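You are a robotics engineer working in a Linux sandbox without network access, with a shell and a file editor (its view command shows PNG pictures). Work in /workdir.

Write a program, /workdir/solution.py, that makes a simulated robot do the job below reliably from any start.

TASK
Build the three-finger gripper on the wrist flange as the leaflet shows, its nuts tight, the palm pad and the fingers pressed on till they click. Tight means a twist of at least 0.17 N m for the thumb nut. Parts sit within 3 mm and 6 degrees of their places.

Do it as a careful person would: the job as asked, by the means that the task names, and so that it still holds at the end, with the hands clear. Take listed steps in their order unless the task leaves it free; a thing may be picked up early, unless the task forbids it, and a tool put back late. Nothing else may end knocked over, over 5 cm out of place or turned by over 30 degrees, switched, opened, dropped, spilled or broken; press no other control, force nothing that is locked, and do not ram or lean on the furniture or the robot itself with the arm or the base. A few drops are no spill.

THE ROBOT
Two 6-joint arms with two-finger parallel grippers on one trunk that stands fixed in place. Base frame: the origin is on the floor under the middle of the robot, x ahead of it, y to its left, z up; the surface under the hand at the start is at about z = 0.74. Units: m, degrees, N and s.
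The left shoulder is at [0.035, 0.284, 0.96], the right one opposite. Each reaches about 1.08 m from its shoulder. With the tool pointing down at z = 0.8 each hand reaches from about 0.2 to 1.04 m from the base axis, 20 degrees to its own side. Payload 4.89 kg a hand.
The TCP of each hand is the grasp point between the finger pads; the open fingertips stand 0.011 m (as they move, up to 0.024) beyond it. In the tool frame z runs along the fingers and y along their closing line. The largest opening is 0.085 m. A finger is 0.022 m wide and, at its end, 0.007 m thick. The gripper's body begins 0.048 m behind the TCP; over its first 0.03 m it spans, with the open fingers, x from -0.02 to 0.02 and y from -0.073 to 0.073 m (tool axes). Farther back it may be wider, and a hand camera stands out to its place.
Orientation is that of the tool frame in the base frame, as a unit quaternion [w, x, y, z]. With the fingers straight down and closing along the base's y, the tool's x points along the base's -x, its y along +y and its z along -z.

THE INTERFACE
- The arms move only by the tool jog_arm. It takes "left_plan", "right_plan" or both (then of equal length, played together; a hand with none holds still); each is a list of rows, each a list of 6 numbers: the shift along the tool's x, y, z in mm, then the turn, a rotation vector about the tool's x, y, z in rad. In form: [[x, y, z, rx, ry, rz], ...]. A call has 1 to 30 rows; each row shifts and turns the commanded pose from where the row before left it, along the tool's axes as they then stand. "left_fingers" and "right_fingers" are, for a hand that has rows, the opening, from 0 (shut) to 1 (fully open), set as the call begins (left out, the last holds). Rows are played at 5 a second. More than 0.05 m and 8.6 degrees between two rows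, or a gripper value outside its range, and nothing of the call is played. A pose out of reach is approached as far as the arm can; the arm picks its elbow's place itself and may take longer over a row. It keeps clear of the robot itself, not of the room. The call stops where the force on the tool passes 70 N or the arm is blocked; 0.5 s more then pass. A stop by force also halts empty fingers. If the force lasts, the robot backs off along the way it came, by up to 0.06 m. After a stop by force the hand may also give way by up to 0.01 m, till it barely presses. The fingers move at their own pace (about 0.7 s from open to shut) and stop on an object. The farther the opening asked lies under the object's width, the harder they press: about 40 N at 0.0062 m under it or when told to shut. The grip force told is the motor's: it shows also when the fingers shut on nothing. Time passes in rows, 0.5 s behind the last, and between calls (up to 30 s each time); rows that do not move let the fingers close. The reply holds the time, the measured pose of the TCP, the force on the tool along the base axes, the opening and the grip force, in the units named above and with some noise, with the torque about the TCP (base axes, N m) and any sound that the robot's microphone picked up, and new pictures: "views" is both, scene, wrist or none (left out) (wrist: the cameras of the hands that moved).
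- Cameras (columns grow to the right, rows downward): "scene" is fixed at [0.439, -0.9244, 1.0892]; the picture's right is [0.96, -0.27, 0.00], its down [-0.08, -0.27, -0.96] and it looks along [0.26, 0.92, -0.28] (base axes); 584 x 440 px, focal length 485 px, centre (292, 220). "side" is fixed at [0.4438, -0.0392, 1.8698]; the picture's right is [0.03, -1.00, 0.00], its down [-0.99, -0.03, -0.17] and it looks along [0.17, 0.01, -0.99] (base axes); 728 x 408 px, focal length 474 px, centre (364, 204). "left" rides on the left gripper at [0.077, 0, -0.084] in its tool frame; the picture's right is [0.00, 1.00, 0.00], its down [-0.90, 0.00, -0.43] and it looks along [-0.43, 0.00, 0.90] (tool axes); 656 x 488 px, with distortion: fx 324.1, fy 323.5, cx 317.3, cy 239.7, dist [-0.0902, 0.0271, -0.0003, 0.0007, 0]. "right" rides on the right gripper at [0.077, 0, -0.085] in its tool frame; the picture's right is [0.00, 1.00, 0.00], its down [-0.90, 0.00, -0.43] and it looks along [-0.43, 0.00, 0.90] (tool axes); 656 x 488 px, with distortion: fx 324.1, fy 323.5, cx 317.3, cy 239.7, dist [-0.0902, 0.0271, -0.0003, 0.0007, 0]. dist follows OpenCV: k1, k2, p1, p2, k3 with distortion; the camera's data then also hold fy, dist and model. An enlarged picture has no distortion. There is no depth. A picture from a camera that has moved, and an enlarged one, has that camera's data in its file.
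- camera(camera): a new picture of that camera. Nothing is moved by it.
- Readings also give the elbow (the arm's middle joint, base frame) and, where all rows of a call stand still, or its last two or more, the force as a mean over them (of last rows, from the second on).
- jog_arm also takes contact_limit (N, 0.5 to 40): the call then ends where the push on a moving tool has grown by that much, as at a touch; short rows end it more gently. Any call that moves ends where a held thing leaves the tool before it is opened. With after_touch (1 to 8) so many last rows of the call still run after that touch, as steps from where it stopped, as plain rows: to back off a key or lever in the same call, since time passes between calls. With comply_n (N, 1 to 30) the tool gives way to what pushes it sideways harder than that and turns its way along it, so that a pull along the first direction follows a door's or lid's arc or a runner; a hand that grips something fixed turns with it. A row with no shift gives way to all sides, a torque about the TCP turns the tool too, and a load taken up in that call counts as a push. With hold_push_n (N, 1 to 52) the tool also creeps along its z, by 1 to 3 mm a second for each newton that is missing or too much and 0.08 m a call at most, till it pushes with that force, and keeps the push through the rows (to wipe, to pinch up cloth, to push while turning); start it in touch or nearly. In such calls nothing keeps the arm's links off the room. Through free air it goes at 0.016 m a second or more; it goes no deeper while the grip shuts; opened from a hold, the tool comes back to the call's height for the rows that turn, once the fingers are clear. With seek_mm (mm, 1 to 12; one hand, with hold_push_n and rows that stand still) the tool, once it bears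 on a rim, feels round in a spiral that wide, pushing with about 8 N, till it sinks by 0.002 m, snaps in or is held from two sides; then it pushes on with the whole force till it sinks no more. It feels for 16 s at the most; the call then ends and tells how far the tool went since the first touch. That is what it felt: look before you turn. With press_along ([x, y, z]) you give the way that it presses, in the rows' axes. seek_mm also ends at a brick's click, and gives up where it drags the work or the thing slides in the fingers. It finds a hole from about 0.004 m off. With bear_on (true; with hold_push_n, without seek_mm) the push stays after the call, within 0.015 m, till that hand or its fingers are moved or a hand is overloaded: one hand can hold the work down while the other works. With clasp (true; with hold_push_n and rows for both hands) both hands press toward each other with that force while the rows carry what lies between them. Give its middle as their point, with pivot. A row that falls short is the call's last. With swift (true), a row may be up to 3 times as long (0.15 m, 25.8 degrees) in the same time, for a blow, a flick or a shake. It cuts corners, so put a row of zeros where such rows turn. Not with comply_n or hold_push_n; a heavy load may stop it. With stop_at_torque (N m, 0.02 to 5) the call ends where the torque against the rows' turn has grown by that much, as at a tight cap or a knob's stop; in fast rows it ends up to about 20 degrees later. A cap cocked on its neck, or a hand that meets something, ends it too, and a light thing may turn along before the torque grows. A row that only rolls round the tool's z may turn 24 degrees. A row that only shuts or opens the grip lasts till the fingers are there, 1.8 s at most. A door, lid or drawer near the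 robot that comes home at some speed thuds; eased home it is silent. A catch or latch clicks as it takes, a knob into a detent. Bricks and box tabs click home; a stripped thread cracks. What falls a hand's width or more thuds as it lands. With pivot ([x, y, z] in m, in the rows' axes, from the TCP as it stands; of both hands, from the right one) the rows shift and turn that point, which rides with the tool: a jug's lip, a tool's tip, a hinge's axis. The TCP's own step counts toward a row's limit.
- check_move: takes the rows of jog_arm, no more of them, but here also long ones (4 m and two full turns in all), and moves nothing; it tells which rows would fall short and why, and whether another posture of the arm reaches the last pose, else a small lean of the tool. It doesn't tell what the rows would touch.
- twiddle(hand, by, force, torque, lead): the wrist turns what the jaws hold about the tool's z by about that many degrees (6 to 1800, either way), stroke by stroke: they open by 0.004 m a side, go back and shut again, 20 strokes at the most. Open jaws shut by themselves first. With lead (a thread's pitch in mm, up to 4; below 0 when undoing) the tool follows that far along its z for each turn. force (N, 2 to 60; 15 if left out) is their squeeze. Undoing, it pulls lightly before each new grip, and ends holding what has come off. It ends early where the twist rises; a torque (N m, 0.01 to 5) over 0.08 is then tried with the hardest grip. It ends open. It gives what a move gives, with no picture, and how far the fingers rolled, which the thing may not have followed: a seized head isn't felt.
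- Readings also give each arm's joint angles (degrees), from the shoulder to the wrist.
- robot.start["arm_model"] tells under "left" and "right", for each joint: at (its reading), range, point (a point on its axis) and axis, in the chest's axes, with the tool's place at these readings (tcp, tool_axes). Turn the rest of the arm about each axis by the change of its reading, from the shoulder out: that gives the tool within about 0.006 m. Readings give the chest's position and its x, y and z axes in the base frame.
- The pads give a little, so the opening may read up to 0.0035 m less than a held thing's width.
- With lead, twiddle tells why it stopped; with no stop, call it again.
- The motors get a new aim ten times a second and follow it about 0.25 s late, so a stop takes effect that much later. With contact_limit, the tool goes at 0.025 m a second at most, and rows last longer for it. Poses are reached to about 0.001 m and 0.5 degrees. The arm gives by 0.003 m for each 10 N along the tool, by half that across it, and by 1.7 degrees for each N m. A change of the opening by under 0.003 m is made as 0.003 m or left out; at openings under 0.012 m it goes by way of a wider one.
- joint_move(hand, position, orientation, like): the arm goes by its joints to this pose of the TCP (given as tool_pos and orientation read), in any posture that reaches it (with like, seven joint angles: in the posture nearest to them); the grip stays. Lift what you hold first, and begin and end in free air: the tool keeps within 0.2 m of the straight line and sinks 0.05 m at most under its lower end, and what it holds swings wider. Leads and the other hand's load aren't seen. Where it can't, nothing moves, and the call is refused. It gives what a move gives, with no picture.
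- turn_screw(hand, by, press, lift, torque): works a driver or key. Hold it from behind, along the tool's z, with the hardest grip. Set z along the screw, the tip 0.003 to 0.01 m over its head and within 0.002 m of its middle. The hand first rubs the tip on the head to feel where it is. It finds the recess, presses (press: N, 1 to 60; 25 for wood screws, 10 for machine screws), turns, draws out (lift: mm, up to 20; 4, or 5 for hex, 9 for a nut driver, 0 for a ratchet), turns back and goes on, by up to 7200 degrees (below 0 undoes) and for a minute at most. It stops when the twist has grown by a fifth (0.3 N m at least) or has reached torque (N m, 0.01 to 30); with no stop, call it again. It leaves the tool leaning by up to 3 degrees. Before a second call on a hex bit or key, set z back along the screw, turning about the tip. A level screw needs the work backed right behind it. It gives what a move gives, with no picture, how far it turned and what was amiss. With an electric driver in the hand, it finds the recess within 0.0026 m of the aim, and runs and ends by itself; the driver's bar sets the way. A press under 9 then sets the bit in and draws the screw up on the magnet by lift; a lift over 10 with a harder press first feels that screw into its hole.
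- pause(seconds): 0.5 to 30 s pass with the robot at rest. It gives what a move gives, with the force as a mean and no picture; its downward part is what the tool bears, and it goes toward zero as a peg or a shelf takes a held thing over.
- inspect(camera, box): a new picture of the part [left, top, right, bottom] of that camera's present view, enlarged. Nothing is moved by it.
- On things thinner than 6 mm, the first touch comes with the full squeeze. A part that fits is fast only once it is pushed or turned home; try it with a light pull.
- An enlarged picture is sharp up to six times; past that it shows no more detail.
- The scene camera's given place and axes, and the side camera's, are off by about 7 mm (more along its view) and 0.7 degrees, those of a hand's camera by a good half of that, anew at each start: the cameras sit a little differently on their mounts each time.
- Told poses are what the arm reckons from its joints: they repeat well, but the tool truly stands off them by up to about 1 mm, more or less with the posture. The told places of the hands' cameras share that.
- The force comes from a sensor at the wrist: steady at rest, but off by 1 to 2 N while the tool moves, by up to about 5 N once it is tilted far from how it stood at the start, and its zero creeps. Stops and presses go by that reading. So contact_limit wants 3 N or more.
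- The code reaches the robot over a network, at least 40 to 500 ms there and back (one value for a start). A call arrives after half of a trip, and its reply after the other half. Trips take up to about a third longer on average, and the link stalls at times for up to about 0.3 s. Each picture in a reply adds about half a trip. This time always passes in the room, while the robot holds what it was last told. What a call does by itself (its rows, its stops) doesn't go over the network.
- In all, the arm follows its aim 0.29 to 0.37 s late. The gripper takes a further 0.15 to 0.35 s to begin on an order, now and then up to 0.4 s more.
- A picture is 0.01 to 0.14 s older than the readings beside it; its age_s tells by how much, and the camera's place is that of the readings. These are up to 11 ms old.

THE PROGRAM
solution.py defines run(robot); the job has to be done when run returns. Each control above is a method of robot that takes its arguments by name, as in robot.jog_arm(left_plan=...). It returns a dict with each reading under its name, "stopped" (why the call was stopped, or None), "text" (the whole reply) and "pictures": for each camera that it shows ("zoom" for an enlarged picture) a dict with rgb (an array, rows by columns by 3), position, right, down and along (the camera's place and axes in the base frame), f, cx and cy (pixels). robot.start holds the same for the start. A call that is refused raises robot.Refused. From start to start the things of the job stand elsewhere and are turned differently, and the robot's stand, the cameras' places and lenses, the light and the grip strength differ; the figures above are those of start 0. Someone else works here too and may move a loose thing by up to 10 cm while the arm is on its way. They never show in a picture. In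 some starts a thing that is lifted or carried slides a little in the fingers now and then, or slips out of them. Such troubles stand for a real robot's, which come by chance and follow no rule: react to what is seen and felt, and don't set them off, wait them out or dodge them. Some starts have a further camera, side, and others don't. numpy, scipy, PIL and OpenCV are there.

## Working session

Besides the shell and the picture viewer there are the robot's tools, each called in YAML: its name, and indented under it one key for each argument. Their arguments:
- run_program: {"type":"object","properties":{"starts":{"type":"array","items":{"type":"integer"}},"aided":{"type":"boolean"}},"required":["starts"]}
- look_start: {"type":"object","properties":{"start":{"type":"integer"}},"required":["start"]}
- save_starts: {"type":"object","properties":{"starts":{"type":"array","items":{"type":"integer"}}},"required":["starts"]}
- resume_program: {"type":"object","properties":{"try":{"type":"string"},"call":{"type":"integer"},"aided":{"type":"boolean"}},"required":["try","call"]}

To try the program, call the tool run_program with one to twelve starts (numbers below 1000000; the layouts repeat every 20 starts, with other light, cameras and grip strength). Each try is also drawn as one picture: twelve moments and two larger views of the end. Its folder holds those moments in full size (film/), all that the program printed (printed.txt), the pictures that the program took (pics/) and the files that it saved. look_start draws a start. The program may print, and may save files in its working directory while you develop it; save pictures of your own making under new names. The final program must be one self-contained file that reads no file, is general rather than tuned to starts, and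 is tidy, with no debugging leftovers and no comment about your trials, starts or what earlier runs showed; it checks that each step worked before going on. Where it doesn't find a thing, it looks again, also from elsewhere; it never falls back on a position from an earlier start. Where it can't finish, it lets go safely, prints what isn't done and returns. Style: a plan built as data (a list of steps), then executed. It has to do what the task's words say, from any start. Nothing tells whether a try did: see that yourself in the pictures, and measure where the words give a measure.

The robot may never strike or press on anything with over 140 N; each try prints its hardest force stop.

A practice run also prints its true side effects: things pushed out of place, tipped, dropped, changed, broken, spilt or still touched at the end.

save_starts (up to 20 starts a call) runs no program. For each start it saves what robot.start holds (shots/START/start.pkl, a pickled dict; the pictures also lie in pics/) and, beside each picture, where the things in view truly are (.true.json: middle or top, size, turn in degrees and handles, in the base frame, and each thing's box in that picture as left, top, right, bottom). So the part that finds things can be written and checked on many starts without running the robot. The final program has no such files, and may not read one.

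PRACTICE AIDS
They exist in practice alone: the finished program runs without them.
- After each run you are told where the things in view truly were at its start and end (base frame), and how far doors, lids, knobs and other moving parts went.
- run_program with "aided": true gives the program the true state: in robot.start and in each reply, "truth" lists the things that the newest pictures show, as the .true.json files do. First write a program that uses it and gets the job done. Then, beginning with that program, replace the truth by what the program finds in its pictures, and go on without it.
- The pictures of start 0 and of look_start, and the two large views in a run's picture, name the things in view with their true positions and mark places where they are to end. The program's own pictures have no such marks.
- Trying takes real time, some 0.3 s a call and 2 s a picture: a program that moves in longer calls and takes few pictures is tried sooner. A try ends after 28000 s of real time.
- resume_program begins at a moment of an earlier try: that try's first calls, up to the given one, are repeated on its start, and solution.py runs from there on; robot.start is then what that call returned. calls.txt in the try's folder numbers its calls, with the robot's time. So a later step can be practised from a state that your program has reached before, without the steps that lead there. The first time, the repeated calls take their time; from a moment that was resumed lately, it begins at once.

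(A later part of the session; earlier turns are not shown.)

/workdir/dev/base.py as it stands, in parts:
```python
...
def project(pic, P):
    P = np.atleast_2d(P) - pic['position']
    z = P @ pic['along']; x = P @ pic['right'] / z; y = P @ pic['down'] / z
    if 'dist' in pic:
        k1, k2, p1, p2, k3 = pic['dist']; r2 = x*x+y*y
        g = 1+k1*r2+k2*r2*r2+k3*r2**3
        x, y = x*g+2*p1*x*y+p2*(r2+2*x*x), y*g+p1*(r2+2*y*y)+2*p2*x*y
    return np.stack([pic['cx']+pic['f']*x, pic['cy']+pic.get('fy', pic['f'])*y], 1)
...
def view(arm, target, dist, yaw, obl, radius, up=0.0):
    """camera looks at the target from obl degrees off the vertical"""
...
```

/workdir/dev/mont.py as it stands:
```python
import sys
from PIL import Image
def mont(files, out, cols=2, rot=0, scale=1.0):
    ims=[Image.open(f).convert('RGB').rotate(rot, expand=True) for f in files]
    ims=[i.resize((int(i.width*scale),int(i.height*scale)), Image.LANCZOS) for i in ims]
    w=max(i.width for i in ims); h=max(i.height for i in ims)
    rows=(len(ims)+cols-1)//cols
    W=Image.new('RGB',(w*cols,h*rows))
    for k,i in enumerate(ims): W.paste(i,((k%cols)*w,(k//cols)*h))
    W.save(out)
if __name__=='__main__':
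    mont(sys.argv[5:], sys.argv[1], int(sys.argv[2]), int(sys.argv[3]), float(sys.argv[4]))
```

run_program:
  starts: [0]
  aided: true

```text
start 0: the program ran to its end; ended at 312 s after 188 calls; force stops 0; side effects: none; picture: runs/006_start0/film.png
truly, at the start (base frame, m): servo motor middle [0.76, 0.278, 0.761], turned -52.0 degrees; spacer sleeve middle [0.648, 0.22, 0.754], turned 179.0 degrees; spacer sleeve middle [0.572, 0.144, 0.754], turned -96.0 degrees; spacer sleeve middle [0.666, 0.262, 0.754], turned 47.0 degrees; guide plate middle [0.773, 0.147, 0.752], turned -172.0 degrees; cam disc middle [0.717, 0.366, 0.749], turned 161.0 degrees; finger slider middle [0.565, -0.4, 0.756], turned 123.0 degrees; finger slider middle [0.965, -0.328, 0.756], turned 94.0 degrees; finger slider middle [0.955, -0.219, 0.756], turned -96.0 degrees; cover plate middle [0.819, -0.183, 0.751], turned -13.0 degrees; thumb nut middle [0.846, -0.044, 0.749], turned -114.0 degrees; thumb nut middle [0.751, -0.381, 0.749], turned 15.0 degrees; thumb nut middle [0.553, -0.161, 0.749], turned -168.0 degrees; palm pad middle [0.84, -0.314, 0.748], turned -80.0 degrees; gripper finger middle [0.6, -0.01, 0.75], turned 98.0 degrees; gripper finger middle [0.619, -0.104, 0.753], turned -82.0 degrees
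truly, at the end (base frame, m): servo motor middle [0.76, 0.278, 0.761], turned -52.0 degrees; spacer sleeve middle [0.648, 0.22, 0.754], turned 179.0 degrees; spacer sleeve middle [0.572, 0.144, 0.754], turned -96.0 degrees; spacer sleeve middle [0.666, 0.262, 0.754], turned 47.0 degrees; guide plate middle [0.773, 0.147, 0.752], turned -172.0 degrees; cam disc middle [0.717, 0.366, 0.749], turned 161.0 degrees; finger slider middle [0.565, -0.4, 0.756], turned 123.0 degrees; finger slider middle [0.965, -0.328, 0.756], turned 94.0 degrees; finger slider middle [0.955, -0.219, 0.756], turned -96.0 degrees; cover plate middle [0.819, -0.183, 0.751], turned -13.0 degrees; thumb nut middle [0.846, -0.044, 0.749], turned -114.0 degrees; thumb nut middle [0.751, -0.381, 0.749], turned 15.0 degrees; thumb nut middle [0.553, -0.161, 0.749], turned -168.0 degrees; palm pad middle [0.84, -0.314, 0.748], turned -80.0 degrees; gripper finger middle [0.6, -0.01, 0.75], turned 98.0 degrees; gripper finger middle [0.619, -0.104, 0.753], turned -82.0 degrees
0 [-0.7  0.   0.1] [-0.22 -0.05  0.05]
0 [ 0.2  0.7 -0.1] [ 0.36 -0.05  0.04]
0 [ 0.5 -0.1  0.2] [0. 0. 0.]
0 [ 0.1 -0.2  0.4] [-0.13  0.09  0.09]
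0 [ 0.2  0.1 -0.6] [-0.13  0.09  0.09]
0 [-0.5  0.2  0.4] [0. 0. 0.]
0 [-0.3 -0.1  0.3] [-0.04 -0.33 -0.01]
0 [-0.3 -0.1 -0.6] [ 0.02  0.19 -0.18]
0 [0.  0.2 0.3] [0.08 0.05 0.17]
0 [ 0.5  0.3 -0.1] [ 0.12 -0.24  0.  ]
0 [ 0.5 -0.2  0. ] [-0.11  0.39 -0.02]
{'name': 'servo motor', 'centre': [0.76, 0.278, 0.761], 'size': [0.028, 0.046, 0.043], 'yaw': -52.0, 'tilt': 0, 'foot_top_z': [0.74, 0.783]}
```

```bash
cd /workdir; D=$(ls -d runs/*|tail -1); echo $D; python3 dev/mont.py /tmp/c.png 3 0 1 $D/v_slider_[012345].png;  python3 dev/mont.py /tmp/b.png 3 0 1 $D/v_finger_*.png $D/v_nut_2.png; python3 dev/mont.py /tmp/d.png 4 0 0.75 $D/v_servo_*.png $D/v_sleeve_2.png $D/v_pad_1.png $D/v_nut_[01].png 
```

```text
runs/006_start0
```

View /tmp/c.png

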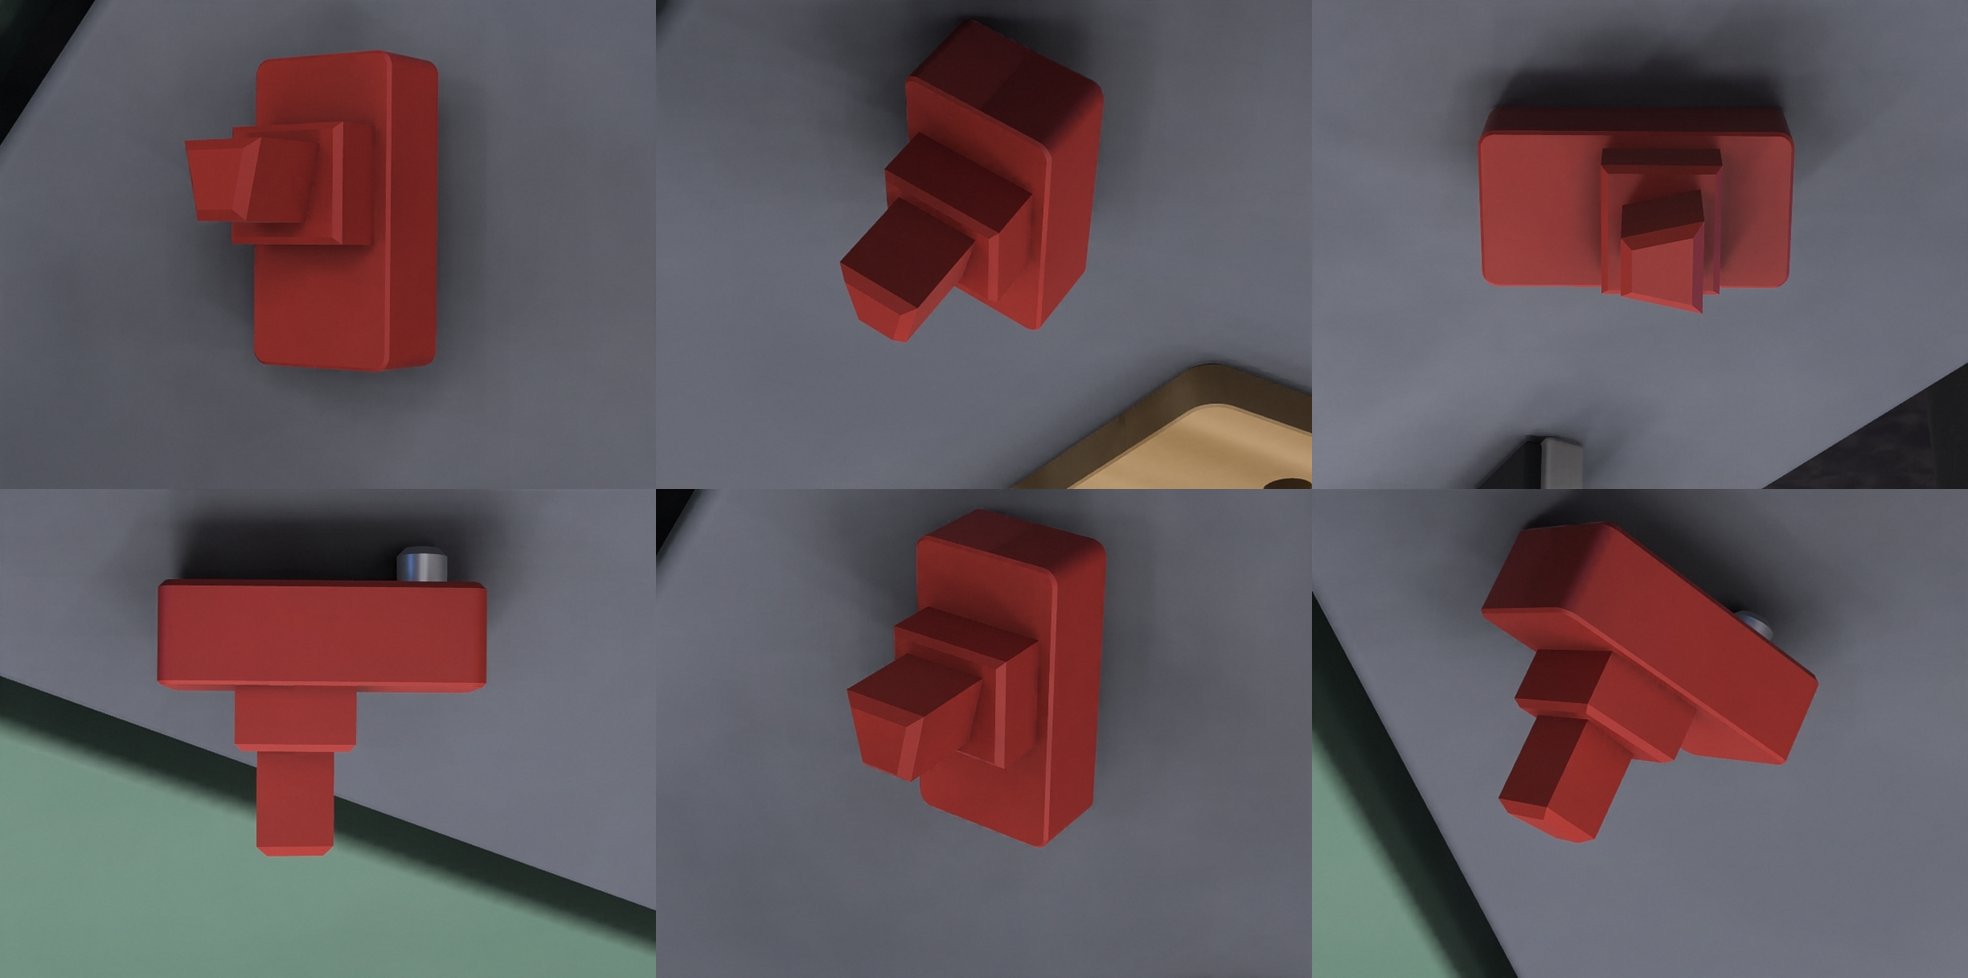

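View /tmp/b.png

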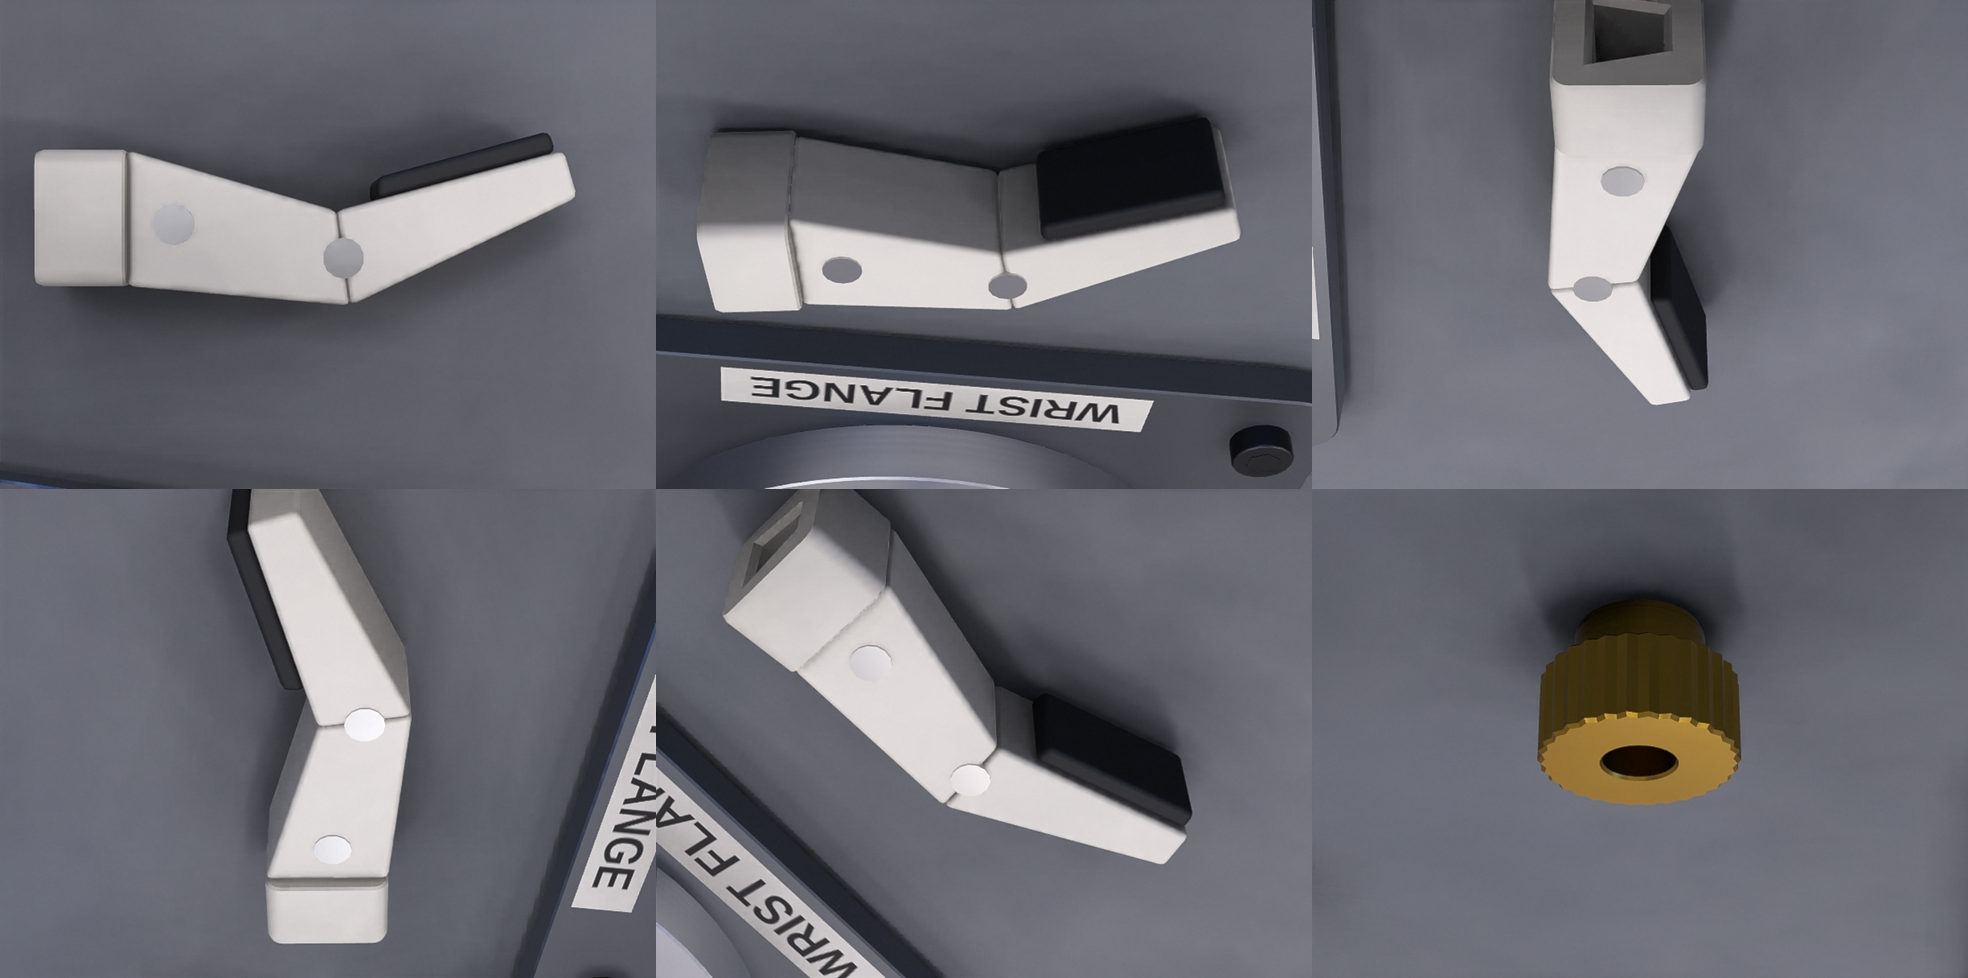

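View /tmp/d.png

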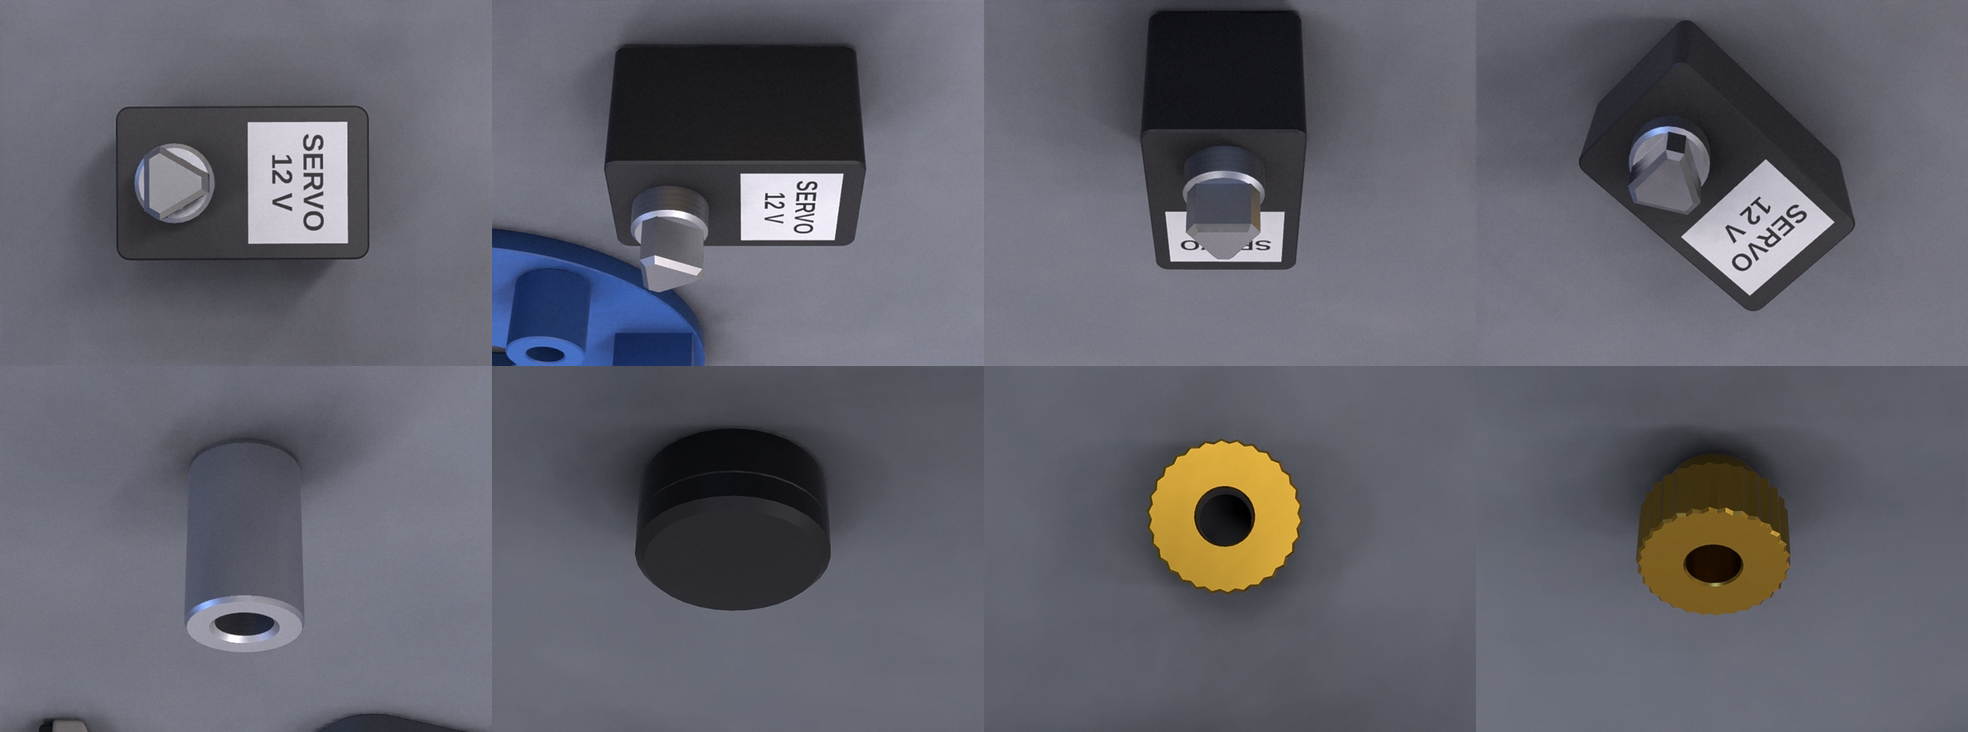

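```bash
cd /workdir; cat > dev/geo.py <<'EOF'
import math
import numpy as np
import cv2
from scipy.spatial.transform import Rotation
MM=1e-3
def unit(v):
    v=np.asarray(v,float); return v/np.maximum(np.linalg.norm(v,axis=-1,keepdims=True),1e-12)
def frame(xyz=(0,0,0), rx=0, ry=0, rz=0):
    T=np.eye(4); T[:3,:3]=Rotation.from_euler('xyz',[rx,ry,rz],degrees=True).as_matrix(); T[:3,3]=xyz; return T
def inv(T): return np.linalg.inv(T)
def carry(T,P): return np.asarray(P,float)@T[:3,:3].T+T[:3,3]
def twist(v):
    T=np.eye(4); T[:3,:3]=Rotation.from_rotvec(v[3:]).as_matrix(); T[:3,3]=v[:3]; return T
def circle(r,z,n=32,at=(0,0)):
    a=np.arange(n)*2*np.pi/n
    return np.c_[at[0]+r*np.cos(a),at[1]+r*np.sin(a),np.full(n,float(z))]
def rect(sx,sy,z,r=0,at=(0,0)):
    out=[]
    for k,(i,j) in enumerate([(1,1),(-1,1),(-1,-1),(1,-1)]):
        for a in (np.radians(90*k+np.linspace(0,90,5)) if r else [0]):
            out.append([at[0]+i*(sx/2-r)+r*np.cos(a),at[1]+j*(sy/2-r)+r*np.sin(a),z])
    return np.array(out,float)
def inset(xy,d,z):
    xy=np.array(xy,float)[:,:2]
    t=unit(np.roll(xy,-1,0)-xy); n=np.c_[-t[:,1],t[:,0]]
    if np.sum(n*(xy.mean(0)-xy))<0: n=-n
    m=np.roll(n,1,0)
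    return np.c_[xy+d*(n+m)/(1+np.sum(n*m,1))[:,None],np.full(len(xy),float(z))]
class Piece:
    def __init__(s,a,b,na,nb,planes=None): s.a,s.b,s.na,s.nb,s.planes=a,b,na,nb,planes
    def moved(s,T):
        R=T[:3,:3]; pl=None
        if s.planes is not None:
            n=s.planes[:,:3]@R.T; pl=np.c_[n,s.planes[:,3]+n@T[:3,3]]
        return Piece(carry(T,s.a),carry(T,s.b),s.na@R.T,s.nb@R.T,pl)
def loft(*rings):
    V=np.array(rings,float); mid=V.reshape(-1,3).mean(0); W=np.roll(V,-1,1)
    side=unit(np.cross(W[1:]-V[:-1],V[1:]-W[:-1])); cen=(V[1:]+V[:-1]+W[1:]+W[:-1])/4
    side*=np.sign(np.sum(side*(cen-mid),-1))[...,None]
    caps=[]
    for k in (0,-1):
        n=unit(np.cross(V[k],W[k]).sum(0)); caps.append(n*np.sign(n@(V[k].mean(0)-mid)))
    faces=np.concatenate([np.tile(caps[0],(1,V.shape[1],1)),side,np.tile(caps[1],(1,V.shape[1],1))])
    cat=lambda *x: np.concatenate([i.reshape(-1,3) for i in x])
    n=cat(side,np.array(caps)); pl=np.c_[n,np.max(V.reshape(-1,3)@n.T,0)]
    return Piece(cat(V,V[:-1]),cat(W,V[1:]),cat(faces[:-1],side),cat(faces[1:],np.roll(side,1,1)),pl)
def mark(ring,normal=(0,0,1)):
    ring=np.array(ring,float); n=np.tile(np.array(normal,float),(len(ring),1))
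    return Piece(ring,np.roll(ring,-1,0),n,n)
def lathe(profile,n=32,at=(0,0)): return loft(*[circle(r,z,n,at) for r,z in profile])
def block(sx,sy,z0,z1,r=0,c0=0,c1=0,at=(0,0)):
    lv=([(c0,z0)] if c0 else [])+[(0,z0+c0),(0,z1-c1)]+([(c1,z1)] if c1 else [])
    return loft(*[rect(sx-2*d,sy-2*d,z,max(r-d,0.2) if r else 0,at) for d,z in lv])
def prism(xy,z0,z1,c0=0,c1=0):
    lv=([(c0,z0)] if c0 else [])+[(0,z0+c0),(0,z1-c1)]+([(c1,z1)] if c1 else [])
    return loft(*[inset(xy,d,z) for d,z in lv])
def thrice(pieces,a0=0): return [p.moved(frame(rz=a0+a)) for a in (0,120,240) for p in pieces]
class Shape:
    def __init__(s,pieces,step=1.0,like=None):
        a,b,na,nb=[np.concatenate([getattr(p,k) for p in pieces]) for k in ('a','b','na','nb')]
        drawn=np.concatenate([np.full(len(p.a),p.planes is None) for p in pieces])
        if like is None:
            L=np.linalg.norm(b-a,axis=1); n=np.where(L>0.3,np.maximum(np.round(L/step),1),0).astype(int)
            s.i=np.repeat(np.arange(len(a)),n); s.u=np.concatenate([(np.arange(k)+.5)/k for k in n if k])
        else: s.i,s.u=like.i,like.u
        i=s.i
        s.points=(a[i]+s.u[:,None]*(b-a)[i])*MM; s.tangents=unit(b-a)[i]; s.na,s.nb=na[i],nb[i]
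        s.sharp=(drawn|(np.sum(na*nb,1)<0.87))[i]
        s.solids=[(p.planes[:,:3],p.planes[:,3]*MM,p.a.mean(0)*MM,np.linalg.norm(p.a-p.a.mean(0),axis=1).max()*MM) for p in pieces if p.planes is not None]
    def hides(s,P,eye,grow=-0.00005):
        hid=np.zeros(len(P),bool); D=eye-P; d=unit(D)
        for n,o,c,r in s.solids:
            k=np.flatnonzero(~hid&(np.linalg.norm(np.cross(c-P,d),axis=1)<r+abs(grow)))
            if not len(k): continue
            h=P[k]@n.T-o-grow; v=D[k]@n.T; t=-h/np.where(abs(v)<1e-12,1e-12,v)
            hid[k]=np.maximum(np.where(v<0,t,0).max(1),0)<np.minimum(np.where(v>=0,t,1).min(1),1)
        return hid
    def seen(s,eye):
        d=unit(eye-s.points); fa,fb=np.sum(d*s.na,1)>0,np.sum(d*s.nb,1)>0
        k=np.flatnonzero(np.where(s.sharp,fa|fb,fa!=fb))
        return k[~s.hides(s.points[k],eye)]
class View:
    def __init__(s,pic):
        s.rgb=pic['rgb']; s.f=pic['f']; s.c=np.array([pic['cx'],pic['cy']])
        s.told=np.eye(4); s.told[:3,:3]=Rotation.from_matrix(np.c_[pic['right'],pic['down'],pic['along']]).as_matrix(); s.told[:3,3]=pic['position']
        s.T=s.told
        s.img=cv2.GaussianBlur(np.sqrt(s.rgb.astype(np.float32)+4),(0,0),0.8)
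    def pix(s,P,T=None):
        Q=carry(inv(s.T if T is None else T),P); return s.c+s.f*Q[...,:2]/Q[...,2:]-PIX0
PIX0=0.5
def edges_near(view,uv,nrm,reach):
    """edge strength profiles along the normals; peaks only"""
    d=np.arange(-reach-2,reach+3,dtype=np.float32); tg=np.c_[-nrm[:,1],nrm[:,0]]
    prof=0
    for k in (-2,0,2):
        m=(uv[:,None]+k*tg[:,None]+d[None,:,None]*nrm[:,None]).astype(np.float32)
        prof=prof+cv2.remap(view.img,m[...,0],m[...,1],cv2.INTER_LINEAR,borderMode=cv2.BORDER_REPLICATE)/3
    g=np.linalg.norm(prof[:,2:]-prof[:,:-2],axis=2)/2
    l,c,r=g[:,:-2],g[:,1:-1],g[:,2:]
    peak=(c>l)&(c>=r)
    off=d[2:-2]+0.5*(l-r)/np.minimum(l-2*c+r,-1e-6)*peak
    return off,np.where(peak,c*c/(c*c+0.15**2),0)*(c>0.05)
EOF
cat > dev/models.py <<'EOF'
from geo import *
def tri(a,b,z):
    # blunt triangle: flats at distance a (one faces -x), corners cut at distance b (one faces +x)
    h=(2*a-b)/math.sqrt(3)
    return np.concatenate([carry(frame(rz=k),[[b,-h,z],[b,h,z]]) for k in (0,120,240)])
def servo(L=46,W=28,H=28,r=2.5,c=.5,x=10,rc=7,hc=34,cc=.6,a=4.6,b=6.6,top=43,ct=1.2,lx=20,lw=18,lh=22):
    return [block(L,W,0,H,r,c,c,at=(x,0)),lathe([(rc,H),(rc,hc-cc),(rc-cc,hc)]),prism(tri(a,b,0),hc,top,0,ct),mark(rect(lw,lh,H,at=(lx,0)))]
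def sleeve(r=9,H=28,c=.6,ri=4.5,ci=1):
    return [lathe([(r-c,0),(r,c),(r,H-c),(r-c,H)]),mark(circle(ri+ci,H)),mark(circle(ri,H-ci+.0))]
def nut(r=11.8,H=18,h=6,rc=8,ri=4.7):
    return [lathe([(r,h),(r,H)]),lathe([(rc,0),(rc,h)]),mark(circle(ri,H))]
def pad(r=15.5,H=15,c=1.5):
    return [lathe([(r,0),(r,H-c),(r-c,H)],48)]
def cam(R=35.5,t=6,rh=11,H=18,a=5.5,b=7.5):
    return [lathe([(R,0),(R,t)],64),lathe([(rh,t),(rh,H)]),mark(tri(a,b,H))]
def guide(R=61,t=6,rs=48,rb=9,H=25,ri=5,rc=8,x0=37,x1=59,wi=10.5,wo=14.5,hw=24.5,c=1,fl=12):
    one=[lathe([(rb,t),(rb,H)],at=(-rs,0)),mark(circle(ri,H,at=(-rs,0))),block(x1-x0,2*wi,t,fl,at=((x0+x1)/2,0))]
    one+=[block(x1-x0,wo-wi,t,hw,0,0,c,at=((x0+x1)/2,s*(wi+wo)/2)) for s in (1,-1)]
    return [lathe([(R,0),(R,t)],96),mark(circle(rc,t))]+thrice(one)
def cover(R=61,t=5,rb=10,H=21,c=1,rs=48,ri=4.7,x0=28,x1=52,w=17):
    return [lathe([(R,0),(R,t)],96),lathe([(rb,t),(rb,H-c),(rb-c,H)])]+thrice([mark(circle(ri,t,at=(-rs,0))),mark(rect(x1-x0,w,t,at=((x0+x1)/2,0)))])
def flange(S=150,t=6,r=8,R=61,h=18,rs=48,rr=4,top=90,c=1,px=10,pl=53,pw=35,ph=24,il=48,iw=30,sc=63,sr=6,sh=11,lx=-68,lw=11,ll=80):
    out=[block(S,S,0,t,r),lathe([(R,t),(R,h)],96),block(pl,pw,h,ph,2,at=(px,0)),mark(rect(il,iw,ph,at=(px,0))),mark(rect(lw,ll,t,at=(lx,0)))]
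    out+=[lathe([(sr,t),(sr,sh)],at=(i*sc,j*sc)) for i in (1,-1) for j in (1,-1)]
    return out+thrice([lathe([(rr,h),(rr,top-c),(rr-c,top)],at=(-rs,0))])
def slider(L=38,W=20,H=12,r=2,c=.7,c0=.7,x=-3,sl=14,sw=14,sh=19,sc=.8,tl=9,w0=7,w1=11,th=31,tc=1.1,px=-15,pr=3,ph=6,pc=.7):
    tr=[(-tl/2,-w0/2),(tl/2,-w1/2),(tl/2,w1/2),(-tl/2,w0/2)]
    return [block(L,W,0,H,r,c0,c,at=(x,0)),block(sl,sw,H,sh,0,0,sc),prism(tr,sh,th,0,tc),lathe([(pr-pc,-ph),(pr,-ph+pc),(pr,0)],24,at=(px,0))]
def finger(bl=20,bw=20,bh=14,r=2,W=18,k0=-1,kz0=45,k1=12.5,kz1=46.5,t0=-9.5,tz0=78.5,t1=-3,tz1=80,a0=-9.7,a1=9.7,p0=-3,pz0=50,p1=-10,pz1=76,pt=3,pw=16,d0=1,dz0=20,d1=6,dz1=46,dr=3,c=.3):
    side=frame(rx=90)
    lower=prism([(a0,bh),(a1,bh),(k1,kz1),(k0,kz0)],-W/2,W/2).moved(side)
    upper=prism([(k0,kz0),(k1,kz1),(t1,tz1),(t0,tz0)],-W/2,W/2).moved(side)
    n=unit([-(pz1-pz0),p1-p0])*pt
    rub=prism([(p0,pz0),(p1,pz1),(p1+n[0],pz1+n[1]),(p0+n[0],pz0+n[1])],-pw/2,pw/2).moved(side)
    dots=[mark(circle(dr,s*(W/2+c),16,at=a),(0,0,s)).moved(side) for s in (1,-1) for a in ((d0,dz0),(d1,dz1))]
    return [block(bl,bw,0,bh,r),lower,upper,rub]+dots
EOF
cat > dev/bundle.py <<'EOF'
import pickle, inspect, sys
from geo import *
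import models
np.set_printoptions(precision=2,suppress=True,linewidth=200)
def defaults(fn): return {k:float(v.default) for k,v in inspect.signature(fn).parameters.items()}
def overlay(v,shape,T,zoom=1):
    im=cv2.resize(v.rgb,None,fx=zoom,fy=zoom,interpolation=cv2.INTER_CUBIC).copy()
    k=shape.seen(carry(inv(T),v.T[:3,3]))
    for u in (v.pix(carry(T,shape.points[k]))+.5)*zoom-.5:
        if abs(u).max()<5000: cv2.circle(im,(int(round(u[0]*16)),int(round(u[1]*16))),12,(0,255,0),-1,cv2.LINE_AA,4)
    return im
def show(ims,cols,out='/tmp/a.png',scale=1):
    h=max(i.shape[0] for i in ims); w=max(i.shape[1] for i in ims)
    W=np.zeros((h*((len(ims)+cols-1)//cols),w*cols,3),np.uint8)
    for k,i in enumerate(ims): W[k//cols*h:k//cols*h+i.shape[0],k%cols*w:k%cols*w+i.shape[1]]=i
    if scale!=1: W=cv2.resize(W,None,fx=scale,fy=scale,interpolation=cv2.INTER_AREA)
    cv2.imwrite(out,W[...,::-1])
def rectify(v,T,half,res=0.15,grid=5,halfy=None):
    halfy=halfy or half
    x=np.arange(-half,half,res); y=np.arange(-halfy,halfy,res); X,Y=np.meshgrid(x,-y)
    m=v.pix(carry(T,np.dstack([X,Y,0*X])*MM)).astype(np.float32)
    im=cv2.remap(v.rgb,m[...,0],m[...,1],cv2.INTER_CUBIC)
    ov=im.copy()
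    for g in range(-200,201,grid):
        u=int(round((g+half)/res)); w=int(round((-g+halfy)/res))
        cv2.line(ov,(u,0),(u,9999),(0,255,255) if g else (255,0,255),1); cv2.line(ov,(0,w),(9999,w),(0,255,255) if g else (255,0,255),1)
    im=cv2.addWeighted(im,.75,ov,.25,0)
    for g in range(-200,201,grid*2):
        cv2.putText(im,str(g),(int((g+half)/res)-8,12),0,.4,(255,255,255)); cv2.putText(im,str(g),(0,int((-g+halfy)/res)+4),0,.4,(255,255,255))
    return im
def solve(objs,views,cam,sigmas,free_dims=True,slack=0.0003,campri=(0.004,0.007)):
    """objs: name -> dict(fn,par,T,free,dof); views: list of View with .name,.hand,.off"""
    for sig in sigmas:
        cols={}; n=0
        def add(k,m):
            nonlocal n; cols[k]=slice(n,n+m); n+=m
        for h in cam: add(('cam',h),6)
        for k,o in objs.items(): add(('T',k),6); add(('d',k),len(o['free']))
        for i,v in enumerate(views): add(('v',i),3)
        H=np.zeros((n,n)); b=np.zeros(n); stats=[]
        for k,o in objs.items():
            o['S']=Shape(o['fn'](**o['par']),o.get('step',1))
            o['dS']=[(Shape(o['fn'](**{**o['par'],p:o['par'][p]+.01}),like=o['S']).points-o['S'].points)/.01 for p in o['free']] if free_dims else []
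        for i,v in enumerate(views):
            o=objs[v.name]; S=o['S']; T=o['T']
            v.T=frame(v.off)@v.told@cam[v.hand]
            k=S.seen(carry(inv(T),v.T[:3,3])); P=S.points[k]; uv=v.pix(carry(T,P))
            ok=(uv>4).all(1)&(uv<np.array(v.rgb.shape[1::-1])-4).all(1); k,P,uv=k[ok],P[ok],uv[ok]
            t=unit(v.pix(carry(T,P+1e-4*S.tangents[k]))-uv); nr=np.c_[-t[:,1],t[:,0]]
            off,st=edges_near(v,uv,nr,int(3*sig+2))
            w=st*np.exp(-.5*(off/sig)**2); W=w.sum(1); r=(w*off).sum(1)/(W+1e-9); W=W/(W+.3)/max(sig,1)**2*.1
            J=np.zeros((len(P),n)); dn=lambda u:np.sum((u-uv)*nr,1)
            for j,e in enumerate(np.eye(6)*1e-5):
                J[:,cols['cam',v.hand].start+j]=dn(v.pix(carry(T,P),v.T@twist(e)))/1e-5
                J[:,cols['T',v.name].start+j]=dn(v.pix(carry(T@twist(e),P)))/1e-5
                if j<3: J[:,cols['v',i].start+j]=dn(v.pix(carry(T,P),twist(e)@v.T))/1e-5
            for j,d in enumerate(o['dS']): J[:,cols['d',v.name].start+j]=dn(v.pix(carry(T,P+d[k]*.01)))/.01
            H+=J.T@(J*W[:,None]); b+=J.T@(W*r); v.stat=(w.max(1).mean(),math.sqrt((W*r*r).sum()/W.sum()))
        for h in cam:
            s=cols['cam',h]; p=np.repeat(1/np.array(campri)**2,3); H[s,s]+=np.diag(p)
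            if campri[0]>1e-4: b[s]-=p*np.r_[cam[h][:3,3],Rotation.from_matrix(cam[h][:3,:3]).as_rotvec()]
        for k,o in objs.items():
            s=cols['T',k]; H[s,s]+=np.diag(np.where(np.array(o['dof'])>0,[1e3]*3+[10]*3,1e14))
            s=cols['d',k]; H[s,s]+=np.eye(len(o['free']))*1
        for i,v in enumerate(views):
            s=cols['v',i]; H[s,s]+=np.eye(3)/slack**2; b[s]-=v.off/slack**2
        x=np.linalg.solve(H,b)
        for h in cam: cam[h]=cam[h]@twist(x[cols['cam',h]])
        for k,o in objs.items():
            o['T']=o['T']@twist(x[cols['T',k]])
            for p,d in zip(o['free'],x[cols['d',k]]): o['par'][p]+=float(d)
        for i,v in enumerate(views): v.off=v.off+x[cols['v',i]]; v.T=frame(v.off)@v.told@cam[v.hand]
def load(path):
    V={}
    for k,p in pickle.load(open(path,'rb')).items():
        v=View(p); v.name=k.split('_')[0]; v.hand=p['hand']; v.off=np.zeros(3); v.key=k; v.pic=p; V[k]=v
    return V
def report(objs,views,cam):
    for h in cam: print(h,cam[h][:3,3]*1000,Rotation.from_matrix(cam[h][:3,:3]).as_rotvec(degrees=True))
    for k,o in objs.items(): print(k,o['T'][:3,3]*1000,Rotation.from_matrix(o['T'][:3,:3]).as_euler('xyz',degrees=True),' '.join(f'{p}={o["par"][p]:.2f}' for p in o['free']))
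    for v in views: print('  ',v.key,v.off*1000,np.array(v.stat))
def obj(name,T,free='',dof=(1,1,0,0,0,1),**par):
    fn=getattr(models,name); return dict(fn=fn,par={**defaults(fn),**par},T=T,free=free.split(),dof=dof)
EOF
cat > /tmp/b1.py <<'EOF'
import sys; sys.path.insert(0,'/workdir/dev')
from bundle import *
V=load('/workdir/runs/006_start0/views0.pkl')
cam={'left':np.eye(4),'right':np.eye(4)}
O=dict(sleeve=obj('sleeve',frame([.572,.144,.74]),'r ri',(1,1,0,0,0,0)),cam=obj('cam',frame([.717,.366,.74],rz=161+90),'R t rh'),
 guide=obj('guide',frame([.773,.147,.74],rz=-172+90),''),servo=obj('servo',frame([.76,.278,.74],rz=-52+90)@frame([-.01,0,0]),''),
 cover=obj('cover',frame([.819,-.183,.74],rz=-13+90-60),''),pad=obj('pad',frame([.84,-.314,.74]),'',(1,1,0,0,0,0)),nut=obj('nut',frame([.751,-.381,.74]),'',(1,1,0,0,0,0)),
 flange=obj('flange',frame([.727,-.005,.74],rz=0),''),slider=obj('slider',frame([.565,-.4,.746],rz=123+90,rx=35),'',(1,)*6),finger=obj('finger',frame([.6,-.01,.75],rz=98)@frame(ry=90)@frame(rz=90)@frame([0,0,-.04]),'',(1,)*6))
ims=[]
for k in O:
    v=V[k+'_0']; ims.append(overlay(v,Shape(O[k]['fn']()),O[k]['T']))
show(ims,4,scale=.7)
pickle.dump(O,open('/tmp/O0.pkl','wb'))
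EOF
python3 /tmp/b1.py
```

```text
(no output)
```

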